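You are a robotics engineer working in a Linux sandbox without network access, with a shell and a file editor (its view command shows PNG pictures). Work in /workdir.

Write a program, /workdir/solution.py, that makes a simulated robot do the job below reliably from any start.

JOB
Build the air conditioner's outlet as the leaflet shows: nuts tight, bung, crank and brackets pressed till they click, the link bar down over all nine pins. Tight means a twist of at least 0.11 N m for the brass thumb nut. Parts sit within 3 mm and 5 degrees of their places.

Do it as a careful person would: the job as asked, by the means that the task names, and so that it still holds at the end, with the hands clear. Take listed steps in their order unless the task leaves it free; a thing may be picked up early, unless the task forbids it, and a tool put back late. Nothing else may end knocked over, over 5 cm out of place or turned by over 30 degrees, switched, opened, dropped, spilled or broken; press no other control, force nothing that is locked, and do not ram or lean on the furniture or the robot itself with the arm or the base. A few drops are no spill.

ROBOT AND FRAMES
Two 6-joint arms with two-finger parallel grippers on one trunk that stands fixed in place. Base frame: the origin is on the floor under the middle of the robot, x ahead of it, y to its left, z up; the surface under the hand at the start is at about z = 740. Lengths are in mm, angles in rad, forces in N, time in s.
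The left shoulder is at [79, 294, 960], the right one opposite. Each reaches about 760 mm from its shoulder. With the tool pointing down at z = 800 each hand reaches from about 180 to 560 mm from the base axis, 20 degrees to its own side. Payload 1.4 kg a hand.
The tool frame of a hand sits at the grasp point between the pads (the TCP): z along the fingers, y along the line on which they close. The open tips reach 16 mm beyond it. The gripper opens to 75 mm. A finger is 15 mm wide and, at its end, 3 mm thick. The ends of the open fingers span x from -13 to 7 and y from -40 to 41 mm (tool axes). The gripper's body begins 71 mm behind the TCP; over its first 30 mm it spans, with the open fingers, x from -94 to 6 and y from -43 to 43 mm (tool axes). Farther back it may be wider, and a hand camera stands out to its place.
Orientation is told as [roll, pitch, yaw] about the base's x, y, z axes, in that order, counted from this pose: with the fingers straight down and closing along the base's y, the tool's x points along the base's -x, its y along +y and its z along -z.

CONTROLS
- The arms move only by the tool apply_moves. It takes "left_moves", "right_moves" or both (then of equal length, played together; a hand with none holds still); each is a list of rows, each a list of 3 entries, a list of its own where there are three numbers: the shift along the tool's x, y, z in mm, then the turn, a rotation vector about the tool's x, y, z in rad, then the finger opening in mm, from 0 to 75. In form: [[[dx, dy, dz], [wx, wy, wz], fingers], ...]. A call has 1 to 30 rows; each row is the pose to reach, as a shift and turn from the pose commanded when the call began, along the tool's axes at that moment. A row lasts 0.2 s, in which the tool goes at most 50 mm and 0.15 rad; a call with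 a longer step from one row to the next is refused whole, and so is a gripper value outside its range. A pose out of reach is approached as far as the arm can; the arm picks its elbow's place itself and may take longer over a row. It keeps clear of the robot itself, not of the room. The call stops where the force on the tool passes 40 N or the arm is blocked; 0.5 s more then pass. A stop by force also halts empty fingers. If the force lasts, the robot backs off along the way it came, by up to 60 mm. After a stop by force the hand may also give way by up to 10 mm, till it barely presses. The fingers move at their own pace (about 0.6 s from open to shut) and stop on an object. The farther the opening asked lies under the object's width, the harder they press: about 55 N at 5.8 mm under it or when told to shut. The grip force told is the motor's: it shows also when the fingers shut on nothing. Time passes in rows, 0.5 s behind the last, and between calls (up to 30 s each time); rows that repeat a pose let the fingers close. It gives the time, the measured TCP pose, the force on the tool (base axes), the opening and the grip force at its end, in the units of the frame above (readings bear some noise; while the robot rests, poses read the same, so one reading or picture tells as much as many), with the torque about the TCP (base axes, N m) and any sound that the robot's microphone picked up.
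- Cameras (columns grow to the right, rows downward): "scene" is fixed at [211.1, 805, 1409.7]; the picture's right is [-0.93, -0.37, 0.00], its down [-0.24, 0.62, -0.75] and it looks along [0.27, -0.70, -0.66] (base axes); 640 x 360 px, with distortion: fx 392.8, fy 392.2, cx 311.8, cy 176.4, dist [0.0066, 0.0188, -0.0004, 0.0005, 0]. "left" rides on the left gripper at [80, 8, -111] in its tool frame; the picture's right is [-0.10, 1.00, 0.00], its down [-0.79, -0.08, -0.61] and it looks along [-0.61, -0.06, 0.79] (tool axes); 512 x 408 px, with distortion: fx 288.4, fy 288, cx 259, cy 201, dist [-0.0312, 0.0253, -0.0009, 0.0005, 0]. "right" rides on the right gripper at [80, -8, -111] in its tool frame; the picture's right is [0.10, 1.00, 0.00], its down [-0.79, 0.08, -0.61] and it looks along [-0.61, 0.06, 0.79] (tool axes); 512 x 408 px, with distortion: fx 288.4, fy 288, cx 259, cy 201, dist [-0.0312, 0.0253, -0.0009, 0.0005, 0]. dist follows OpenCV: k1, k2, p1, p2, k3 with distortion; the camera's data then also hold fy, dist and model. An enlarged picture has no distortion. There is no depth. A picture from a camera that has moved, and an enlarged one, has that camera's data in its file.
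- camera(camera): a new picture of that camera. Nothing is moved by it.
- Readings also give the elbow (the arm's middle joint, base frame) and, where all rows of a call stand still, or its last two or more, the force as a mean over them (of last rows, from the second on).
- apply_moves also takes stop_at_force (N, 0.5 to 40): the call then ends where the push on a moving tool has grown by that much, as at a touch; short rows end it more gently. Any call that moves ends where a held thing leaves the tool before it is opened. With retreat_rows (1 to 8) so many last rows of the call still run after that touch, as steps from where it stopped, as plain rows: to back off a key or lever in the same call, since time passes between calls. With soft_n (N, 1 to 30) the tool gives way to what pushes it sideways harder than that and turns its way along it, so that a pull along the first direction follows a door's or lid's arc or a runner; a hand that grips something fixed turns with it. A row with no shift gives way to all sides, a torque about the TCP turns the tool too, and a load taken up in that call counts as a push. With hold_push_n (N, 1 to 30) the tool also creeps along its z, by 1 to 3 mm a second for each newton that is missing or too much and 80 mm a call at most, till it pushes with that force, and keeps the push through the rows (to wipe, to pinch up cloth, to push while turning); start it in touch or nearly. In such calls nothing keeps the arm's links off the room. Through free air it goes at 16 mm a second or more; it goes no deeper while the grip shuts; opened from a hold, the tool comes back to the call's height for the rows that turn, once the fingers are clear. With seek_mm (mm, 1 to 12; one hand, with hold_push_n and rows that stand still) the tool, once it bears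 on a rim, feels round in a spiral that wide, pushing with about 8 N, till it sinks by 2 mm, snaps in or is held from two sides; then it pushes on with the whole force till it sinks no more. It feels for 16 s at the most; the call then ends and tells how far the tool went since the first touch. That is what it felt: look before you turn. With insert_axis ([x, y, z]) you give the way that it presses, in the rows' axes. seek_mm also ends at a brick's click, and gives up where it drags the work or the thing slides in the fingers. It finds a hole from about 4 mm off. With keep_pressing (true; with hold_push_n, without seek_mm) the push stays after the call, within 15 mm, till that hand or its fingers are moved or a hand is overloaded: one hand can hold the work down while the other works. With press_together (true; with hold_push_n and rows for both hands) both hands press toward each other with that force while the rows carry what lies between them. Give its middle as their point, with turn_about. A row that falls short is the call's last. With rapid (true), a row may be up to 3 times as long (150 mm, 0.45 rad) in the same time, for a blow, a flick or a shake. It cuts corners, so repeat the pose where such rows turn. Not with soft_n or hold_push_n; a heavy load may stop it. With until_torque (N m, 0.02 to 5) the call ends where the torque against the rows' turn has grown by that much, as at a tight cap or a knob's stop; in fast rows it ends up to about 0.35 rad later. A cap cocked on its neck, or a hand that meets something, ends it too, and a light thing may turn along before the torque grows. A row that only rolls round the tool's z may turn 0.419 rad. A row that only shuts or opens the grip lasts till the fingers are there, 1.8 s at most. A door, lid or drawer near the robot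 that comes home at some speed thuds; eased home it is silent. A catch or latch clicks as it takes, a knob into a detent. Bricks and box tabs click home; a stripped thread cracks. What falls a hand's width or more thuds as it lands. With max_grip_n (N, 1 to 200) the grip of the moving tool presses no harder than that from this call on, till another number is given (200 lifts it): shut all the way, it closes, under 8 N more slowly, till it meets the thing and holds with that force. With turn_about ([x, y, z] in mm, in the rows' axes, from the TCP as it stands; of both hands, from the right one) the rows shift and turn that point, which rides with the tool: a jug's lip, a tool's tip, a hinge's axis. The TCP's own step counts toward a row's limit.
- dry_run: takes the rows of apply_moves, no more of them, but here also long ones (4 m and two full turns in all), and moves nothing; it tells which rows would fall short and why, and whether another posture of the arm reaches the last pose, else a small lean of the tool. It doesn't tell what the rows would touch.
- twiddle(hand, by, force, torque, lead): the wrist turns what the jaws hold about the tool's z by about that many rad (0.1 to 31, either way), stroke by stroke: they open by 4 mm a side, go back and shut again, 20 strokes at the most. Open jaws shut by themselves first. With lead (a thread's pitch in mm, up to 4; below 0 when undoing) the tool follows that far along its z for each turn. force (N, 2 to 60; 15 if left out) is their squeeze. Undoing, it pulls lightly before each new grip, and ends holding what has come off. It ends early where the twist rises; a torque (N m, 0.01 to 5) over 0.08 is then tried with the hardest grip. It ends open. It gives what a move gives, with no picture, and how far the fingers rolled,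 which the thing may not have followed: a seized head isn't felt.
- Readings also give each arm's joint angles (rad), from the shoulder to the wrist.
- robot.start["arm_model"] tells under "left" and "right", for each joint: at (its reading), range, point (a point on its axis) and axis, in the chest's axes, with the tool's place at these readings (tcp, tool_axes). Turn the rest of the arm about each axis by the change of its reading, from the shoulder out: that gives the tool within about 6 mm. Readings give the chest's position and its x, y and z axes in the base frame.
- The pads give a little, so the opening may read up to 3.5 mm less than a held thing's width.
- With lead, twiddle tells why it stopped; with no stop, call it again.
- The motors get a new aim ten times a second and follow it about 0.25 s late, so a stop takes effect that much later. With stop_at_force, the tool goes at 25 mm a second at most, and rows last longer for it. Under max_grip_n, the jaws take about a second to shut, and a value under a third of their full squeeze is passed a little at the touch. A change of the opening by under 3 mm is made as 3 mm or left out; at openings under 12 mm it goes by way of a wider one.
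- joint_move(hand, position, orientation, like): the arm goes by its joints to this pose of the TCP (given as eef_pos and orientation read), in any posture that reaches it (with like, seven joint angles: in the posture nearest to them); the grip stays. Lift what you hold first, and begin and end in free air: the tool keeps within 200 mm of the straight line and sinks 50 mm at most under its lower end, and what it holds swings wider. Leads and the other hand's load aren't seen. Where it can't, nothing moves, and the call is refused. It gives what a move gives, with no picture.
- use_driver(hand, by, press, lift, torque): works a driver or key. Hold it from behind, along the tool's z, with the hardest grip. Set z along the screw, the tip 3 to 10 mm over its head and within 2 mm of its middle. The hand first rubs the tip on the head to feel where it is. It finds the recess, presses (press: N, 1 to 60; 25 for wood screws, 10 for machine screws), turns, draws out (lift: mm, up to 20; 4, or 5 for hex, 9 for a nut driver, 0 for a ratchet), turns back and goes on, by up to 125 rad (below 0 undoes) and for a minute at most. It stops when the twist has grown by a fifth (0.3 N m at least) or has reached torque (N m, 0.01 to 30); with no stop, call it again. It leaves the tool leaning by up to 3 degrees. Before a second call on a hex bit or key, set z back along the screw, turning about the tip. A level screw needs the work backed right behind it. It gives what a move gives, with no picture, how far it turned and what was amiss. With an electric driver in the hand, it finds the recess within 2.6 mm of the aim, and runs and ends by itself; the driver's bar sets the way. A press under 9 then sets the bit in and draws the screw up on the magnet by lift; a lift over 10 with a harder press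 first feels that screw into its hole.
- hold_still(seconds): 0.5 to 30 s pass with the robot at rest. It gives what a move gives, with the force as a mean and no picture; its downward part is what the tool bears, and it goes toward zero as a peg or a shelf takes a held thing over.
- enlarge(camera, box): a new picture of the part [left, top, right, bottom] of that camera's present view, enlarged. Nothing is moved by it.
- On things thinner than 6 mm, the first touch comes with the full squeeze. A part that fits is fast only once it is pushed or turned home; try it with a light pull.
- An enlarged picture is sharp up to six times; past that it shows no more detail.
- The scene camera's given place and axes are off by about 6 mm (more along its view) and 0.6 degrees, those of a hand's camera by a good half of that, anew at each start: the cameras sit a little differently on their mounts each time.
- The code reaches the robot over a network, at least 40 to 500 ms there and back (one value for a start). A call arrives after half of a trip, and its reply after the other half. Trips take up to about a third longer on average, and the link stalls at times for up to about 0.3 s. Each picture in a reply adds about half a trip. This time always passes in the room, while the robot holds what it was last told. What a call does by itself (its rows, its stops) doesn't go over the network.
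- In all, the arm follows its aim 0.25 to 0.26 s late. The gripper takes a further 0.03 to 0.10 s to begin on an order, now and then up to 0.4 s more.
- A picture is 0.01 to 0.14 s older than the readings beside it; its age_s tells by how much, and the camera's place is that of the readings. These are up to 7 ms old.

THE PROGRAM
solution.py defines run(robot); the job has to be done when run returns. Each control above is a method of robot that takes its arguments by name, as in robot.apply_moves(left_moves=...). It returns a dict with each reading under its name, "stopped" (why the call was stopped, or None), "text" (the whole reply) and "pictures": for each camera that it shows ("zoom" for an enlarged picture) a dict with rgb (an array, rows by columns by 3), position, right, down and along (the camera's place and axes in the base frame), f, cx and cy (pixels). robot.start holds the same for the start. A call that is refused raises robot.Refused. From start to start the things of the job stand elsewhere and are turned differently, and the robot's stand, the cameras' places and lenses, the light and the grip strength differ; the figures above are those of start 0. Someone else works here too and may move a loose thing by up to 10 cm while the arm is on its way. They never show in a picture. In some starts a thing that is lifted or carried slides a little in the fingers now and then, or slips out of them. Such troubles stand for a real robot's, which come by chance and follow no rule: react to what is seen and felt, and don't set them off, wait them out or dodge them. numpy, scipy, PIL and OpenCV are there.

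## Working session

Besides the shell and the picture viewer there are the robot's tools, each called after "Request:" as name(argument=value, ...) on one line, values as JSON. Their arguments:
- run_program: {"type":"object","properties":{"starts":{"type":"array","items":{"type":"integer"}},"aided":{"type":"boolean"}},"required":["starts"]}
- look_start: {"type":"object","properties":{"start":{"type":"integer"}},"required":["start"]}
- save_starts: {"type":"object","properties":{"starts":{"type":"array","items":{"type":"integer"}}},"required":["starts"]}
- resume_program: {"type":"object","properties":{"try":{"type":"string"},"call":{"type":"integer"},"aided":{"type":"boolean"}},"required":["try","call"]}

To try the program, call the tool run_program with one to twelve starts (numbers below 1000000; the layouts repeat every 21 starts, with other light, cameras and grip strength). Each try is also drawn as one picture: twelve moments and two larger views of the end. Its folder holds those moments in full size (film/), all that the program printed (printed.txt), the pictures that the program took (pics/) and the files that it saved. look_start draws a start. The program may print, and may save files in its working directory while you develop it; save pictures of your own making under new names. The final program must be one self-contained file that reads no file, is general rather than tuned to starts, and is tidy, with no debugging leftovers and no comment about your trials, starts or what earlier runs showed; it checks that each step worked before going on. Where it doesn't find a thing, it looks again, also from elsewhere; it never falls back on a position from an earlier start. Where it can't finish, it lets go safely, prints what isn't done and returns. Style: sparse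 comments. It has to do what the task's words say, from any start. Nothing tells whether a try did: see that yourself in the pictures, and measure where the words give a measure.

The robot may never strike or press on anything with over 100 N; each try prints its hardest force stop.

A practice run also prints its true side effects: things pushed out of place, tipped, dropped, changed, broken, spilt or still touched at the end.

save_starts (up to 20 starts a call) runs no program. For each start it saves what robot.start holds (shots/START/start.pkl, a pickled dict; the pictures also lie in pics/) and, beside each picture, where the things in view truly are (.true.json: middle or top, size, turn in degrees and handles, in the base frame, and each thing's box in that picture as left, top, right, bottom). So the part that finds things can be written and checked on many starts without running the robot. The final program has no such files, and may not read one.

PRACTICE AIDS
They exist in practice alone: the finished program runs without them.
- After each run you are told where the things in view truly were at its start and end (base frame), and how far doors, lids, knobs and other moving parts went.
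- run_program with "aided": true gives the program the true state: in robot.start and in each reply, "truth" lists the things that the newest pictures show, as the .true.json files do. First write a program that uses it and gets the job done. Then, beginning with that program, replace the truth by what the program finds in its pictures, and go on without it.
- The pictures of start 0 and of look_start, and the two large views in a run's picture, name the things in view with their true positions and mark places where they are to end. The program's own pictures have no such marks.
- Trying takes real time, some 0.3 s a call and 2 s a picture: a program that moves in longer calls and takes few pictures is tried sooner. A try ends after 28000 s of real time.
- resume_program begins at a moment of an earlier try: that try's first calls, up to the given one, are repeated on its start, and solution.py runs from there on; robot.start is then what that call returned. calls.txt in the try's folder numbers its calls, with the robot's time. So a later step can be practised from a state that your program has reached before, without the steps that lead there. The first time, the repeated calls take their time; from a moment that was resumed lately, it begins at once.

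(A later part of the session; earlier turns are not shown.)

Request:
run_program(starts=[63,64,65,66,67,68,69,70,71,72,73,74])

```text
start 63: the program ran to its end; ended at 2337 s after 1193 calls; force stops 0; side effects: none; picture: runs/028_start63/film.png
truly, at the start (base frame, mm): air outlet base middle [519.0, 47.0, 759.0], turned -87.0 degrees; vane middle [681.0, 449.0, 774.0], turned 61.0 degrees; vane middle [334.0, 307.0, 778.0], turned -87.0 degrees; vane middle [277.0, 450.0, 774.0], turned 156.0 degrees; vane middle [384.0, 418.0, 774.0], turned -97.0 degrees; vane middle [476.0, 422.0, 774.0], turned 94.0 degrees; vane middle [270.0, 368.0, 774.0], turned 17.0 degrees; vane middle [572.0, 362.0, 778.0], turned -87.0 degrees; vane middle [729.0, 205.0, 774.0], turned 142.0 degrees; swing motor middle [297.0, -333.0, 755.0], turned -46.0 degrees; link bar middle [306.0, 65.0, 763.0], turned -94.0 degrees; louvre middle [378.0, 60.0, 763.0], turned -94.0 degrees; drain bung middle [480.0, -324.0, 749.0], turned 137.0 degrees; brass thumb nut middle [250.0, 75.0, 747.0], turned -150.0 degrees; brass thumb nut middle [623.0, -145.0, 747.0], turned 91.0 degrees; louvre bracket middle [607.0, -339.0, 746.0], turned 165.0 degrees
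truly, at the end (base frame, mm): air outlet base middle [522.0, 45.0, 759.0], turned -91.0 degrees; vane middle [533.0, 70.0, 777.0], turned -91.0 degrees; vane middle [535.0, 189.0, 777.0], turned -91.0 degrees; vane middle [534.0, 29.0, 777.0], turned -90.0 degrees; vane middle [535.0, 230.0, 777.0], turned -91.0 degrees; vane middle [533.0, -10.0, 777.0], turned -91.0 degrees; vane middle [532.0, -50.0, 777.0], turned -91.0 degrees; vane middle [534.0, 110.0, 777.0], turned -91.0 degrees; vane middle [534.0, 150.0, 777.0], turned -91.0 degrees; swing motor middle [533.0, -114.0, 759.0], turned -91.0 degrees; link bar middle [553.0, 58.0, 805.0], turned -91.0 degrees; louvre middle [483.0, 44.0, 771.0], turned -91.0 degrees; drain bung middle [564.0, 64.0, 754.0], turned 165.0 degrees; brass thumb nut middle [533.0, -139.0, 770.0], turned 51.0 degrees; brass thumb nut middle [534.0, -87.0, 770.0], turned -4.0 degrees; louvre bracket middle [481.0, -150.0, 762.0], turned -90.0 degrees

start 64: the program ran to its end; ended at 1883 s after 1023 calls; force stops 0; side effects: none; picture: runs/028_start64/film.png
truly, at the start (base frame, mm): air outlet base middle [476.0, 100.0, 759.0], turned -90.0 degrees; vane middle [197.0, 376.0, 774.0], turned 48.0 degrees; vane middle [263.0, 511.0, 774.0], turned -168.0 degrees; vane middle [408.0, 532.0, 774.0], turned -53.0 degrees; vane middle [594.0, 266.0, 774.0], turned 128.0 degrees; vane middle [473.0, 544.0, 774.0], turned -166.0 degrees; vane middle [325.0, 531.0, 774.0], turned 13.0 degrees; vane middle [612.0, 364.0, 774.0], turned -116.0 degrees; vane middle [518.0, 378.0, 778.0], turned -90.0 degrees; swing motor middle [591.0, -148.0, 755.0], turned -120.0 degrees; link bar middle [283.0, 106.0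, 763.0], turned -88.0 degrees; louvre middle [356.0, 109.0, 763.0], turned -88.0 degrees; drain bung middle [399.0, -277.0, 749.0], turned -98.0 degrees; brass thumb nut middle [481.0, -186.0, 762.0], turned 169.0 degrees; brass thumb nut middle [311.0, -156.0, 762.0], turned -171.0 degrees; louvre bracket middle [302.0, -291.0, 746.0], turned 61.0 degrees
truly, at the end (base frame, mm): air outlet base middle [477.0, 94.0, 759.0], turned -90.0 degrees; vane middle [488.0, 120.0, 778.0], turned -90.0 degrees; vane middle [489.0, 80.0, 778.0], turned -90.0 degrees; vane middle [488.0, 280.0, 778.0], turned -90.0 degrees; vane middle [489.0, 159.0, 778.0], turned -90.0 degrees; vane middle [489.0, -1.0, 778.0], turned -90.0 degrees; vane middle [489.0, 39.0, 778.0], turned -90.0 degrees; vane middle [488.0, 240.0, 778.0], turned -90.0 degrees; vane middle [488.0, 200.0, 778.0], turned -90.0 degrees; swing motor middle [489.0, -63.0, 759.0], turned -90.0 degrees; link bar middle [507.0, 107.0, 805.0], turned -90.0 degrees; louvre middle [438.0, 93.0, 771.0], turned -90.0 degrees; drain bung middle [519.0, 114.0, 754.0], turned -160.0 degrees; brass thumb nut middle [490.0, -38.0, 770.0], turned 79.0 degrees; brass thumb nut middle [490.0, -90.0, 770.0], turned 110.0 degrees; louvre bracket middle [438.0, 289.0, 762.0], turned -90.0 degrees

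start 65: the program ran to its end; ended at 3354 s after 1502 calls; force stops 0; side effects: none; picture: runs/028_start65/film.png
truly, at the start (base frame, mm): air outlet base middle [692.0, 9.0, 759.0], turned -88.0 degrees; vane middle [386.0, 426.0, 774.0], turned 165.0 degrees; vane middle [525.0, 424.0, 774.0], turned -178.0 degrees; vane middle [507.0, 312.0, 778.0], turned -90.0 degrees; vane middle [376.0, 169.0, 774.0], turned -1.0 degrees; vane middle [588.0, 457.0, 774.0], turned -145.0 degrees; vane middle [587.0, 268.0, 778.0], turned -90.0 degrees; vane middle [736.0, 374.0, 774.0], turned -29.0 degrees; vane middle [600.0, 390.0, 774.0], turned -94.0 degrees; swing motor middle [371.0, -322.0, 755.0], turned -103.0 degrees; link bar middle [446.0, 32.0, 763.0], turned -99.0 degrees; louvre middle [518.0, 20.0, 763.0], turned -99.0 degrees; drain bung middle [370.0, -388.0, 749.0], turned 72.0 degrees; brass thumb nut middle [711.0, -373.0, 747.0], turned -154.0 degrees; brass thumb nut middle [427.0, -233.0, 747.0], turned 8.0 degrees; louvre bracket middle [753.0, -269.0, 746.0], turned 0.0 degrees
truly, at the end (base frame, mm): air outlet base middle [564.0, 11.0, 759.0], turned -91.0 degrees; vane middle [575.0, -4.0, 777.0], turned -91.0 degrees; vane middle [579.0, 196.0, 777.0], turned -91.0 degrees; vane middle [577.0, 116.0, 777.0], turned -91.0 degrees; vane middle [351.0, 206.0, 743.0], turned 0.0 degrees; vane middle [575.0, -44.0, 777.0], turned -90.0 degrees; vane middle [577.0, 76.0, 777.0], turned -91.0 degrees; vane middle [574.0, -84.0, 777.0], turned -91.0 degrees; vane middle [578.0, 156.0, 777.0], turned -92.0 degrees; swing motor middle [575.0, -148.0, 759.0], turned -91.0 degrees; link bar middle [397.0, 19.0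, 763.0], turned -92.0 degrees; louvre middle [469.0, 18.0, 763.0], turned -92.0 degrees; drain bung middle [607.0, 30.0, 754.0], turned 28.0 degrees; brass thumb nut middle [574.0, -173.0, 770.0], turned 138.0 degrees; brass thumb nut middle [575.0, -121.0, 770.0], turned 37.0 degrees; louvre bracket middle [753.0, -269.0, 746.0], turned 0.0 degrees
again: the bung does not go in
again: the crank is not where it seemed to be
again: the crank is not where it seemed to be
again: the fingers did not close on the vane
again: the vane is not where it seemed to be
again: the vane is not where it seemed to be
again: the vane is not where it seemed to be
again: no vane is to be seen
again: no vane is to be seen
again: no vane is to be seen
again: no vane is to be seen
again: no vane is to be seen
again: no vane is to be seen
again: no vane is to be seen
again: no vane is to be seen
again: no vane is to be seen
stopped: the vane could not be fitted
not done: vane
not done: link bar
not done: bracket
not done: bracket
not done: louvre

start 66: the program ran to its end; ended at 2206 s after 1241 calls; force stops 0; side effects: none; picture: runs/028_start66/film.png
truly, at the start (base frame, mm): air outlet base middle [575.0, -40.0, 759.0], turned -94.0 degrees; vane middle [292.0, 194.0, 774.0], turned -140.0 degrees; vane middle [313.0, 90.0, 774.0], turned 6.0 degrees; vane middle [755.0, 256.0, 774.0], turned -5.0 degrees; vane middle [706.0, 58.0, 774.0], turned 5.0 degrees; vane middle [377.0, 409.0, 774.0], turned 122.0 degrees; vane middle [442.0, 355.0, 774.0], turned 31.0 degrees; vane middle [706.0, 130.0, 774.0], turned 138.0 degrees; vane middle [510.0, 352.0, 774.0], turned -61.0 degrees; swing motor middle [704.0, -170.0, 755.0], turned -70.0 degrees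; link bar middle [366.0, -50.0, 763.0], turned -90.0 degrees; louvre middle [439.0, -50.0, 763.0], turned -90.0 degrees; drain bung middle [356.0, -435.0, 749.0], turned 20.0 degrees; brass thumb nut middle [329.0, -150.0, 747.0], turned -83.0 degrees; brass thumb nut middle [507.0, -401.0, 749.0], turned 1.0 degrees; louvre bracket middle [782.0, -372.0, 746.0], turned -141.0 degrees
truly, at the end (base frame, mm): air outlet base middle [569.0, -42.0, 759.0], turned -105.0 degrees; vane middle [628.0, 134.0, 778.0], turned -105.0 degrees; vane middle [555.0, -137.0, 778.0], turned -105.0 degrees; vane middle [576.0, -59.0, 778.0], turned -105.0 degrees; vane middle [597.0, 18.0, 778.0], turned -105.0 degrees; vane middle [587.0, -20.0, 778.0], turned -105.0 degrees; vane middle [566.0, -98.0, 778.0], turned -105.0 degrees; vane middle [607.0, 57.0, 778.0], turned -106.0 degrees; vane middle [617.0, 96.0, 778.0], turned -106.0 degrees; swing motor middle [541.0, -198.0, 759.0], turned -105.0 degrees; link bar middle [601.0, -37.0, 805.0], turned -105.0 degrees; louvre middle [530.0, -32.0, 765.0], turned -105.0 degrees; drain bung middle [615.0, -33.0, 755.0], turned 73.0 degrees; brass thumb nut middle [548.0, -173.0, 770.0], turned 161.0 degrees; brass thumb nut middle [535.0, -223.0, 770.0], turned -113.0 degrees; louvre bracket middle [787.0, -401.0, 746.0], turned -135.0 degrees
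again: the bung is not where it seemed to be
again: no grip reaches the bracket and its place
again: no grip reaches the bracket and its place
again: no grip reaches the bracket and its place
again: no grip reaches the bracket and its place
again: no grip reaches the bracket and its place
again: no grip reaches the bracket and its place
again: no grip reaches the bracket and its place
again: no grip reaches the bracket and its place
again: no grip reaches the bracket and its place
SKIPPED bracket
not done: bracket

start 67: the program ran to its end; ended at 2009 s after 1081 calls; force stops 0; side effects: none; picture: runs/028_start67/film.png
truly, at the start (base frame, mm): air outlet base middle [547.0, -62.0, 759.0], turned 91.0 degrees; vane middle [338.0, 255.0, 778.0], turned -86.0 degrees; vane middle [341.0, 211.0, 778.0], turned -86.0 degrees; vane middle [379.0, 394.0, 774.0], turned -29.0 degrees; vane middle [267.0, 228.0, 774.0], turned -162.0 degrees; vane middle [462.0, 343.0, 774.0], turned 102.0 degrees; vane middle [272.0, 44.0, 774.0], turned 157.0 degrees; vane middle [679.0, -64.0, 774.0], turned 1.0 degrees; vane middle [727.0, 212.0, 774.0], turned -137.0 degrees; swing motor middle [650.0, -356.0, 755.0], turned -175.0 degrees; link bar middle [343.0, -79.0, 763.0], turned -85.0 degrees; louvre middle [416.0, -73.0, 763.0], turned -85.0 degrees; drain bung middle [271.0, -333.0, 749.0], turned 113.0 degrees; brass thumb nut middle [352.0, -464.0, 747.0], turned 1.0 degrees; brass thumb nut middle [361.0, -316.0, 762.0], turned 147.0 degrees; louvre bracket middle [492.0, -350.0, 762.0], turned -7.0 degrees
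truly, at the end (base frame, mm): air outlet base middle [510.0, -67.0, 759.0], turned 89.0 degrees; vane middle [500.0, -12.0, 777.0], turned 89.0 degrees; vane middle [496.0, -252.0, 778.0], turned 89.0 degrees; vane middle [499.0, -52.0, 777.0], turned 89.0 degrees; vane middle [496.0, -212.0, 778.0], turned 89.0 degrees; vane middle [501.0, 28.0, 777.0], turned 89.0 degrees; vane middle [497.0, -172.0, 777.0], turned 89.0 degrees; vane middle [498.0, -132.0, 777.0], turned 89.0 degrees; vane middle [498.0, -92.0, 777.0], turned 91.0 degrees; swing motor middle [501.0, 91.0, 759.0], turned 89.0 degrees; link bar middle [479.0, -81.0, 805.0], turned 89.0 degrees; louvre middle [549.0, -68.0, 771.0], turned -91.0 degrees; drain bung middle [468.0, -86.0, 754.0], turned 78.0 degrees; brass thumb nut middle [501.0, 117.0, 770.0], turned 86.0 degrees; brass thumb nut middle [500.0, 65.0, 770.0], turned 171.0 degrees; louvre bracket middle [545.0, -263.0, 762.0], turned 89.0 degrees
again: the vane has slipped out of the fingers

start 68: the program ran to its end; ended at 4876 s after 2199 calls; force stops 0; side effects: none; picture: runs/028_start68/film.png
truly, at the start (base frame, mm): air outlet base middle [500.0, 59.0, 759.0], turned -96.0 degrees; vane middle [309.0, 457.0, 774.0], turned -47.0 degrees; vane middle [201.0, 201.0, 774.0], turned 0.0 degrees; vane middle [250.0, 260.0, 774.0], turned -79.0 degrees; vane middle [586.0, 436.0, 774.0], turned -81.0 degrees; vane middle [222.0, 460.0, 774.0], turned -19.0 degrees; vane middle [441.0, 463.0, 774.0], turned 143.0 degrees; vane middle [517.0, 362.0, 778.0], turned -90.0 degrees; vane middle [517.0, 318.0, 778.0], turned -90.0 degrees; swing motor middle [296.0, -328.0, 755.0], turned 31.0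 degrees; link bar middle [252.0, 29.0, 763.0], turned -88.0 degrees; louvre middle [325.0, 32.0, 763.0], turned -88.0 degrees; drain bung middle [205.0, -94.0, 749.0], turned 86.0 degrees; brass thumb nut middle [588.0, -261.0, 747.0], turned -126.0 degrees; brass thumb nut middle [434.0, -314.0, 747.0], turned 134.0 degrees; louvre bracket middle [379.0, -170.0, 746.0], turned 110.0 degrees
truly, at the end (base frame, mm): air outlet base middle [540.0, -228.0, 759.0], turned -121.0 degrees; vane middle [624.0, -109.0, 778.0], turned -122.0 degrees; vane middle [500.0, -316.0, 778.0], turned -119.0 degrees; vane middle [603.0, -144.0, 778.0], turned -122.0 degrees; vane middle [583.0, -178.0, 778.0], turned -121.0 degrees; vane middle [562.0, -213.0, 778.0], turned -121.0 degrees; vane middle [542.0, -247.0, 778.0], turned -121.0 degrees; vane middle [645.0, -75.0, 778.0], turned -121.0 degrees; vane middle [521.0, -281.0, 778.0], turned -121.0 degrees; swing motor middle [470.0, -370.0, 759.0], turned -120.0 degrees; link bar middle [572.0, -232.0, 805.0], turned -121.0 degrees; louvre middle [325.0, 32.0, 763.0], turned -88.0 degrees; brass thumb nut middle [483.0, -348.0, 770.0], turned 8.0 degrees; brass thumb nut middle [457.0, -392.0, 770.0], turned 125.0 degrees; louvre bracket middle [329.0, -235.0, 746.0], turned -123.0 degrees; louvre bracket middle [380.0, -255.0, 746.0], turned 77.0 degrees
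again: the base does not lie as it did
again: the vane does not go in
again: the vane does not go in
again: the vane does not go in
again: the vane does not go in
again: the vane does not go in
again: the vane does not sit in its place
again: the vane is not where it seemed to be
again: the vane is not where it seemed to be
again: the vane does not sit in its place
again: the vane is not where it seemed to be
again: the vane does not lie as it did
again: the vane does not lie as it did
again: no grip reaches the vane and its place
again: no grip reaches the vane and its place
again: the bracket does not lie as it did
again: the bracket is not where it seemed to be
again: the bracket does not lie as it did
again: the bracket does not lie as it did
again: the bracket is not where it seemed to be
again: the bracket is not where it seemed to be
again: the bracket is not where it seemed to be
again: the bracket does not lie as it did
again: the bracket does not lie as it did
SKIPPED bracket
again: the bracket does not lie as it did
again: the bracket does not lie as it did
again: the fingers did not close on the bracket
again: the bracket does not lie as it did
again: the bracket is not where it seemed to be
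again: the bracket does not lie as it did
again: the bracket is not where it seemed to be
again: the bracket does not lie as it did
TIME UP

start 69: the program ran to its end; ended at 1998 s after 1089 calls; force stops 0; side effects: none; picture: runs/028_start69/film.png
truly, at the start (base frame, mm): air outlet base middle [503.0, -26.0, 759.0], turned -90.0 degrees; vane middle [261.0, 269.0, 774.0], turned 151.0 degrees; vane middle [313.0, 402.0, 774.0], turned 60.0 degrees; vane middle [433.0, 423.0, 774.0], turned -72.0 degrees; vane middle [518.0, 439.0, 774.0], turned 50.0 degrees; vane middle [498.0, 379.0, 774.0], turned 102.0 degrees; vane middle [611.0, 167.0, 774.0], turned 26.0 degrees; vane middle [626.0, -41.0, 774.0], turned -29.0 degrees; vane middle [607.0, 433.0, 774.0], turned 110.0 degrees; swing motor middle [627.0, -125.0, 755.0], turned 54.0 degrees; link bar middle [289.0, 17.0, 763.0], turned -89.0 degrees; louvre middle [362.0, 18.0, 763.0], turned -89.0 degrees; drain bung middle [304.0, -211.0, 749.0], turned -128.0 degrees; brass thumb nut middle [391.0, -251.0, 747.0], turned -124.0 degrees; brass thumb nut middle [385.0, -410.0, 747.0], turned 50.0 degrees; louvre bracket middle [642.0, -274.0, 746.0], turned 94.0 degrees
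truly, at the end (base frame, mm): air outlet base middle [505.0, -20.0, 759.0], turned -90.0 degrees; vane middle [516.0, 125.0, 778.0], turned -90.0 degrees; vane middle [516.0, -75.0, 778.0], turned -90.0 degrees; vane middle [516.0, 165.0, 778.0], turned -90.0 degrees; vane middle [516.0, -115.0, 778.0], turned -90.0 degrees; vane middle [516.0, -35.0, 778.0], turned -90.0 degrees; vane middle [516.0, 45.0, 778.0], turned -90.0 degrees; vane middle [516.0, 85.0, 778.0], turned -90.0 degrees; vane middle [516.0, 5.0, 778.0], turned -90.0 degrees; swing motor middle [517.0, -179.0, 759.0], turned -90.0 degrees; link bar middle [535.0, -6.0, 805.0], turned -90.0 degrees; louvre middle [466.0, -17.0, 771.0], turned -90.0 degrees; brass thumb nut middle [518.0, -152.0, 770.0], turned 55.0 degrees; brass thumb nut middle [518.0, -204.0, 770.0], turned -50.0 degrees; louvre bracket middle [465.0, 175.0, 762.0], turned 90.0 degrees; louvre bracket middle [466.0, -215.0, 762.0], turned -90.0 degrees
again: the vane does not get to its place as it is held

start 70: the program ran to its end; ended at 2145 s after 1153 calls; force stops 0; side effects: none; picture: runs/028_start70/film.png
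truly, at the start (base frame, mm): air outlet base middle [568.0, -46.0, 759.0], turned -87.0 degrees; vane middle [404.0, 324.0, 774.0], turned 67.0 degrees; vane middle [667.0, 47.0, 774.0], turned -178.0 degrees; vane middle [457.0, 262.0, 778.0], turned -90.0 degrees; vane middle [313.0, -6.0, 774.0], turned 141.0 degrees; vane middle [689.0, 326.0, 774.0], turned -106.0 degrees; vane middle [295.0, 60.0, 774.0], turned 58.0 degrees; vane middle [576.0, 351.0, 774.0], turned 130.0 degrees; vane middle [617.0, 218.0, 778.0], turned -90.0 degrees; swing motor middle [309.0, -191.0, 755.0], turned 97.0 degrees; link bar middle [366.0, -50.0, 763.0], turned -90.0 degrees; louvre middle [439.0, -50.0, 763.0], turned -90.0 degrees; drain bung middle [445.0, -424.0, 749.0], turned 169.0 degrees; brass thumb nut middle [435.0, -279.0, 749.0], turned 178.0 degrees; brass thumb nut middle [685.0, -258.0, 747.0], turned -151.0 degrees; louvre bracket middle [322.0, -360.0, 746.0], turned 53.0 degrees
truly, at the end (base frame, mm): air outlet base middle [545.0, -43.0, 759.0], turned -90.0 degrees; vane middle [555.0, -59.0, 777.0], turned -90.0 degrees; vane middle [556.0, 22.0, 777.0], turned -90.0 degrees; vane middle [556.0, 61.0, 777.0], turned -90.0 degrees; vane middle [556.0, 101.0, 777.0], turned -90.0 degrees; vane middle [556.0, -99.0, 777.0], turned -91.0 degrees; vane middle [555.0, -139.0, 777.0], turned -90.0 degrees; vane middle [556.0, -18.0, 777.0], turned -94.0 degrees; vane middle [556.0, 142.0, 777.0], turned -90.0 degrees; swing motor middle [557.0, -201.0, 759.0], turned -90.0 degrees; link bar middle [574.0, -30.0, 805.0], turned -90.0 degrees; louvre middle [506.0, -40.0, 771.0], turned -90.0 degrees; brass thumb nut middle [557.0, -227.0, 770.0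], turned 12.0 degrees; brass thumb nut middle [557.0, -175.0, 770.0], turned -78.0 degrees; louvre bracket middle [506.0, 152.0, 762.0], turned 90.0 degrees; louvre bracket middle [505.0, -238.0, 762.0], turned -91.0 degrees
again: the crank is not where it seemed to be

start 71: the program ran to its end; ended at 2178 s after 1082 calls; force stops 0; side effects: none; picture: runs/028_start71/film.png
truly, at the start (base frame, mm): air outlet base middle [472.0, 30.0, 759.0], turned -88.0 degrees; vane middle [272.0, 462.0, 774.0], turned -134.0 degrees; vane middle [217.0, 97.0, 774.0], turned 12.0 degrees; vane middle [582.0, 216.0, 774.0], turned -162.0 degrees; vane middle [342.0, 466.0, 774.0], turned -168.0 degrees; vane middle [604.0, 457.0, 774.0], turned -149.0 degrees; vane middle [535.0, 457.0, 774.0], turned -161.0 degrees; vane middle [215.0, 218.0, 774.0], turned -11.0 degrees; vane middle [610.0, 360.0, 774.0], turned 152.0 degrees; swing motor middle [234.0, -189.0, 755.0], turned 165.0 degrees; link bar middle [266.0, 50.0, 763.0], turned -90.0 degrees; louvre middle [339.0, 50.0, 763.0], turned -90.0 degrees; drain bung middle [570.0, -57.0, 749.0], turned -141.0 degrees; brass thumb nut middle [587.0, -8.0, 747.0], turned -6.0 degrees; brass thumb nut middle [471.0, -210.0, 762.0], turned -104.0 degrees; louvre bracket middle [240.0, -349.0, 746.0], turned 114.0 degrees
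truly, at the end (base frame, mm): air outlet base middle [473.0, 36.0, 759.0], turned -93.0 degrees; vane middle [480.0, -60.0, 778.0], turned -94.0 degrees; vane middle [487.0, 100.0, 778.0], turned -94.0 degrees; vane middle [483.0, 20.0, 778.0], turned -93.0 degrees; vane middle [482.0, -20.0, 778.0], turned -93.0 degrees; vane middle [485.0, 60.0, 778.0], turned -94.0 degrees; swing motor middle [478.0, -123.0, 759.0], turned -93.0 degrees; link bar middle [503.0, 47.0, 805.0], turned -93.0 degrees; louvre middle [434.0, 35.0, 771.0], turned -93.0 degrees; drain bung middle [516.0, 54.0, 754.0], turned -110.0 degrees; brass thumb nut middle [480.0, -97.0, 770.0], turned -76.0 degrees; brass thumb nut middle [477.0, -149.0, 770.0], turned 171.0 degrees; louvre bracket middle [425.0, -157.0, 762.0], turned -93.0 degrees; crank middle [485.0, -124.0, 788.0], turned -93.0 degrees; temperature rocker middle [353.0, -656.0, 752.0], turned -90.0 degrees; back shell middle [429.0, -562.0, 748.0], turned -93.0 degrees

start 72: the program ran to its end; ended at 2102 s after 1061 calls; force stops 0; side effects: none; picture: runs/028_start72/film.png
truly, at the start (base frame, mm): air outlet base middle [509.0, 117.0, 759.0], turned -90.0 degrees; vane middle [510.0, 530.0, 774.0], turned -155.0 degrees; vane middle [435.0, 524.0, 774.0], turned -8.0 degrees; vane middle [355.0, 547.0, 774.0], turned 132.0 degrees; vane middle [694.0, 414.0, 774.0], turned -8.0 degrees; vane middle [488.0, 416.0, 778.0], turned -91.0 degrees; vane middle [588.0, 510.0, 774.0], turned -103.0 degrees; vane middle [568.0, 414.0, 778.0], turned -91.0 degrees; vane middle [567.0, 370.0, 778.0], turned -91.0 degrees; link bar middle [287.0, 71.0, 763.0], turned -92.0 degrees; louvre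 middle [360.0, 69.0, 763.0], turned -92.0 degrees; drain bung middle [251.0, -218.0, 749.0], turned 37.0 degrees; brass thumb nut middle [620.0, -40.0, 747.0], turned 145.0 degrees; brass thumb nut middle [532.0, -310.0, 747.0], turned 175.0 degrees; louvre bracket middle [475.0, -123.0, 746.0], turned 177.0 degrees; louvre bracket middle [300.0, -300.0, 746.0], turned -24.0 degrees
truly, at the end (base frame, mm): air outlet base middle [509.0, 114.0, 759.0], turned -91.0 degrees; vane middle [519.0, 19.0, 778.0], turned -91.0 degrees; vane middle [525.0, 299.0, 778.0], turned -91.0 degrees; vane middle [521.0, 99.0, 778.0], turned -91.0 degrees; vane middle [521.0, 139.0, 778.0], turned -91.0 degrees; vane middle [523.0, 219.0, 778.0], turned -92.0 degrees; vane middle [520.0, 59.0, 778.0], turned -91.0 degrees; vane middle [524.0, 258.0, 778.0], turned -91.0 degrees; vane middle [522.0, 179.0, 778.0], turned -91.0 degrees; swing motor middle [519.0, -45.0, 759.0], turned -91.0 degrees; link bar middle [541.0, 127.0, 805.0], turned -91.0 degrees; louvre middle [471.0, 117.0, 771.0], turned 89.0 degrees; drain bung middle [552.0, 133.0, 754.0], turned 95.0 degrees; brass thumb nut middle [518.0, -70.0, 770.0], turned 91.0 degrees; louvre bracket middle [475.0, 310.0, 762.0], turned 88.0 degrees; louvre bracket middle [466.0, -80.0, 762.0], turned 89.0 degrees

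start 73: the program ran to its end; ended at 2113 s after 896 calls; force stops 0; side effects: none; picture: runs/028_start73/film.png
truly, at the start (base frame, mm): air outlet base middle [469.0, -39.0, 759.0], turned -90.0 degrees; vane middle [394.0, 402.0, 774.0], turned 81.0 degrees; vane middle [263.0, 365.0, 774.0], turned 18.0 degrees; vane middle [220.0, 133.0, 774.0], turned -170.0 degrees; vane middle [357.0, 218.0, 778.0], turned -90.0 degrees; vane middle [335.0, 366.0, 774.0], turned -173.0 degrees; vane middle [395.0, 331.0, 774.0], turned -151.0 degrees; vane middle [581.0, 225.0, 774.0], turned 9.0 degrees; vane middle [642.0, 360.0, 774.0], turned -86.0 degrees; swing motor middle [421.0, -342.0, 759.0], turned -85.0 degrees; link bar middle [271.0, -48.0, 763.0], turned -88.0 degrees; louvre middle [344.0, -45.0, 763.0], turned -88.0 degrees; drain bung middle [322.0, -438.0, 749.0], turned -94.0 degrees; brass thumb nut middle [242.0, -399.0, 762.0], turned 65.0 degrees; brass thumb nut middle [368.0, -368.0, 762.0], turned 89.0 degrees; louvre bracket middle [611.0, -365.0, 746.0], turned -177.0 degrees
truly, at the end (base frame, mm): air outlet base middle [309.0, -460.0, 768.0], turned -169.0 degrees; vane middle [394.0, 402.0, 774.0], turned 81.0 degrees; vane middle [263.0, 365.0, 774.0], turned 18.0 degrees; vane middle [220.0, 133.0, 774.0], turned -170.0 degrees; vane middle [357.0, 218.0, 778.0], turned -90.0 degrees; vane middle [335.0, 366.0, 774.0], turned -173.0 degrees; vane middle [395.0, 331.0, 774.0], turned -151.0 degrees; swing motor middle [314.0, -348.0, 770.0], turned 59.0 degrees; link bar middle [271.0, -48.0, 763.0], turned -88.0 degrees; louvre middle [344.0, -45.0, 763.0], turned -88.0 degrees; drain bung middle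 [337.0, -498.0, 763.0], turned 123.0 degrees; brass thumb nut middle [245.0, -396.0, 762.0], turned 66.0 degrees; brass thumb nut middle [374.0, -364.0, 762.0], turned 84.0 degrees; louvre bracket middle [611.0, -365.0, 746.0], turned -177.0 degrees; louvre bracket middle [646.0, -276.0, 746.0], turned -98.0 degrees; regulator knob middle [258.0, 492.0, 757.0], turned -90.0 degrees
again: the bung does not go in
again: the base does not lie as it did
again: the bung is not where it seemed to be
again: no bung is to be seen
again: no bung is to be seen
again: no bung is to be seen
again: no bung is to be seen
again: no bung is to be seen
again: no bung is to be seen
SKIPPED bung
again: the fingers did not close on the motor
again: the fingers did not close on the motor
again: the base does not lie as it did
again: the base does not lie as it did
again: the base does not lie as it did
again: the base does not lie as it did
again: the base does not lie as it did
again: the base does not lie as it did
again: the base does not lie as it did
stopped: the motor could not be fitted
not done: bung
not done: motor
not done: nut
not done: nut
not done: crank
not done: vane
not done: vane
not done: vane
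not done: vane
not done: vane
not done: vane
not done: vane
not done: vane
not done: link bar
not done: bracket
not done: bracket
not done: louvre

start 74: the program ran to its end; ended at 3418 s after 1709 calls; force stops 0; side effects: none; picture: runs/028_start74/film.png
truly, at the start (base frame, mm): air outlet base middle [470.0, 51.0, 759.0], turned -92.0 degrees; vane middle [249.0, 351.0, 778.0], turned -89.0 degrees; vane middle [372.0, 468.0, 774.0], turned -176.0 degrees; vane middle [568.0, 466.0, 774.0], turned -78.0 degrees; vane middle [268.0, 465.0, 774.0], turned 40.0 degrees; vane middle [409.0, 354.0, 778.0], turned -89.0 degrees; vane middle [582.0, 362.0, 774.0], turned -126.0 degrees; vane middle [575.0, 161.0, 774.0], turned -5.0 degrees; vane middle [320.0, 449.0, 774.0], turned -167.0 degrees; swing motor middle [219.0, -309.0, 755.0], turned -162.0 degrees; link bar middle [265.0, 35.0, 763.0], turned -89.0 degrees; louvre middle [338.0, 36.0, 763.0], turned -89.0 degrees; drain bung middle [213.0, -231.0, 749.0], turned 1.0 degrees; brass thumb nut middle [394.0, -350.0, 747.0], turned -176.0 degrees; louvre bracket middle [608.0, -306.0, 746.0], turned 99.0 degrees; louvre bracket middle [595.0, -127.0, 746.0], turned 171.0 degrees
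truly, at the end (base frame, mm): air outlet base middle [468.0, 50.0, 759.0], turned -91.0 degrees; vane middle [480.0, 74.0, 777.0], turned -83.0 degrees; vane middle [479.0, 34.0, 777.0], turned -95.0 degrees; vane middle [477.0, -46.0, 777.0], turned -96.0 degrees; vane middle [478.0, -5.0, 777.0], turned -95.0 degrees; vane middle [482.0, 155.0, 777.0], turned -106.0 degrees; vane middle [481.0, 115.0, 777.0], turned -106.0 degrees; swing motor middle [477.0, -109.0, 759.0], turned -91.0 degrees; link bar middle [270.0, 46.0, 763.0], turned -89.0 degrees; louvre middle [338.0, 36.0, 763.0], turned -89.0 degrees; brass thumb nut middle [478.0, -83.0, 770.0], turned 95.0 degrees; brass thumb nut middle [476.0, -135.0, 770.0], turned -54.0 degrees; louvre bracket middle [608.0, -306.0, 746.0], turned 99.0 degrees; louvre bracket middle [595.0, -127.0, 746.0], turned 171.0 degrees; crank middle [485.0, -110.0, 788.0], turned -92.0 degrees; regulator knob middle [258.0, 592.0, 757.0], turned -90.0 degrees
again: the nut has turned in the fingers
again: the link bar does not go in
again: the link bar does not go in
again: the link bar does not go in
again: the link bar does not go in
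again: the link bar does not go in
again: the link bar does not go in
again: the link bar does not go in
again: the link bar does not go in
again: the link bar does not go in
stopped: the link bar could not be fitted
not done: link bar
not done: bracket
not done: bracket
not done: louvre
```

```bash
cd /workdir; ls; wc -l src/*.py; cat lg.sh mk.sh build.sh
```

```text
build.sh
cal.py
cal1.pkl
cal2.py
cal3.py
cal4.py
cover.py
dev.py
finger.pkl
lastpics.py
lg.sh
m_base.py
m_base2.py
m_finger.py
m_finger2.py
m_more.py
m_more2.py
m_more3.py
m_parts.py
mk.sh
mock.py
mont.py
obs.pkl
off.py
pics
refit.py
runs
shots
solution.py
src
src_021
src_022
src_023
src_024
src_024b
src_025
src_026
src_027
src_028
src_before_025
start0
t_a4.py
t_belief.py
t_bench.py
t_col.py
t_col2.py
t_dark.py
t_e.py
t_far.py
t_fing.py
t_id.py
t_lie.py
t_margin.py
t_mine.py
t_plan.py
t_prior.py
t_prior2.py
t_prior3.py
t_rest.py
t_scene.py
t_show.py
t_sv.py
t_v.py
t_w.py
t_why.py
truth.py
v
   168 src/arm.py
   227 src/belief.py
   100 src/dbg.py
    59 src/e1.py
    33 src/e2.py
   664 src/job.py
   177 src/kin.py
   192 src/parts.py
   578 src/plan.py
   443 src/scene.py
   340 src/see.py
    29 src/x0.py
    24 src/x1.py
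    18 src/x10.py
    53 src/x11.py
    17 src/x2.py
    37 src/x3.py
    17 src/x4.py
    24 src/x5.py
    15 src/x6.py
    24 src/x7.py
    22 src/x8.py
    41 src/x9.py
    46 src/xl.py
    73 src/xs.py
  3421 total
#!/bin/bash
# lg.sh run from_pattern nlines [exclude]
awk -v p="$2" 'f||$0~p{f=1;print}' /workdir/runs/$1/out.txt | grep -v "trim${4:+\\|$4}" | head -n $3 | sed 's/; the commanded.*//; s/(the readings.*//; s/  */ /g' | cut -c1-170
#!/bin/bash
# ./mk.sh "{start:[steps]}"  -> debug build
python - "$1" <<'P'
import pickle,sys
only=eval(sys.argv[1] or '{}')
tab=[(pickle.load(open(f'/workdir/shots/{s%21}/start.pkl','rb')),v) for s,v in only.items()]
tab=[(st['left_eef_pos']+st['right_eef_pos'],v) for st,v in tab]
src=''.join(open(f'/workdir/src/{f}.py').read() for f in ('kin see parts belief arm scene plan job dbg '+__import__('os').environ.get('X','')).split())
if tab: src+=f"\ndef ONLY(st):\n    d,v=min(((np.abs(np.array(p)-(list(st['left_eef_pos'])+list(st['right_eef_pos']))).max(),v) for p,v in {tab}),key=lambda x:x[0])\n    return v if d<12 else None\n"
open('/workdir/solution.py','w').write(src)
P
python -m pyflakes solution.py 2>/dev/null; python -c "import ast;ast.parse(open('/workdir/solution.py').read())"
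#!/bin/bash
cd /workdir/src; cat $(for f in "$@"; do echo $f.py; done) > ../solution.py
```

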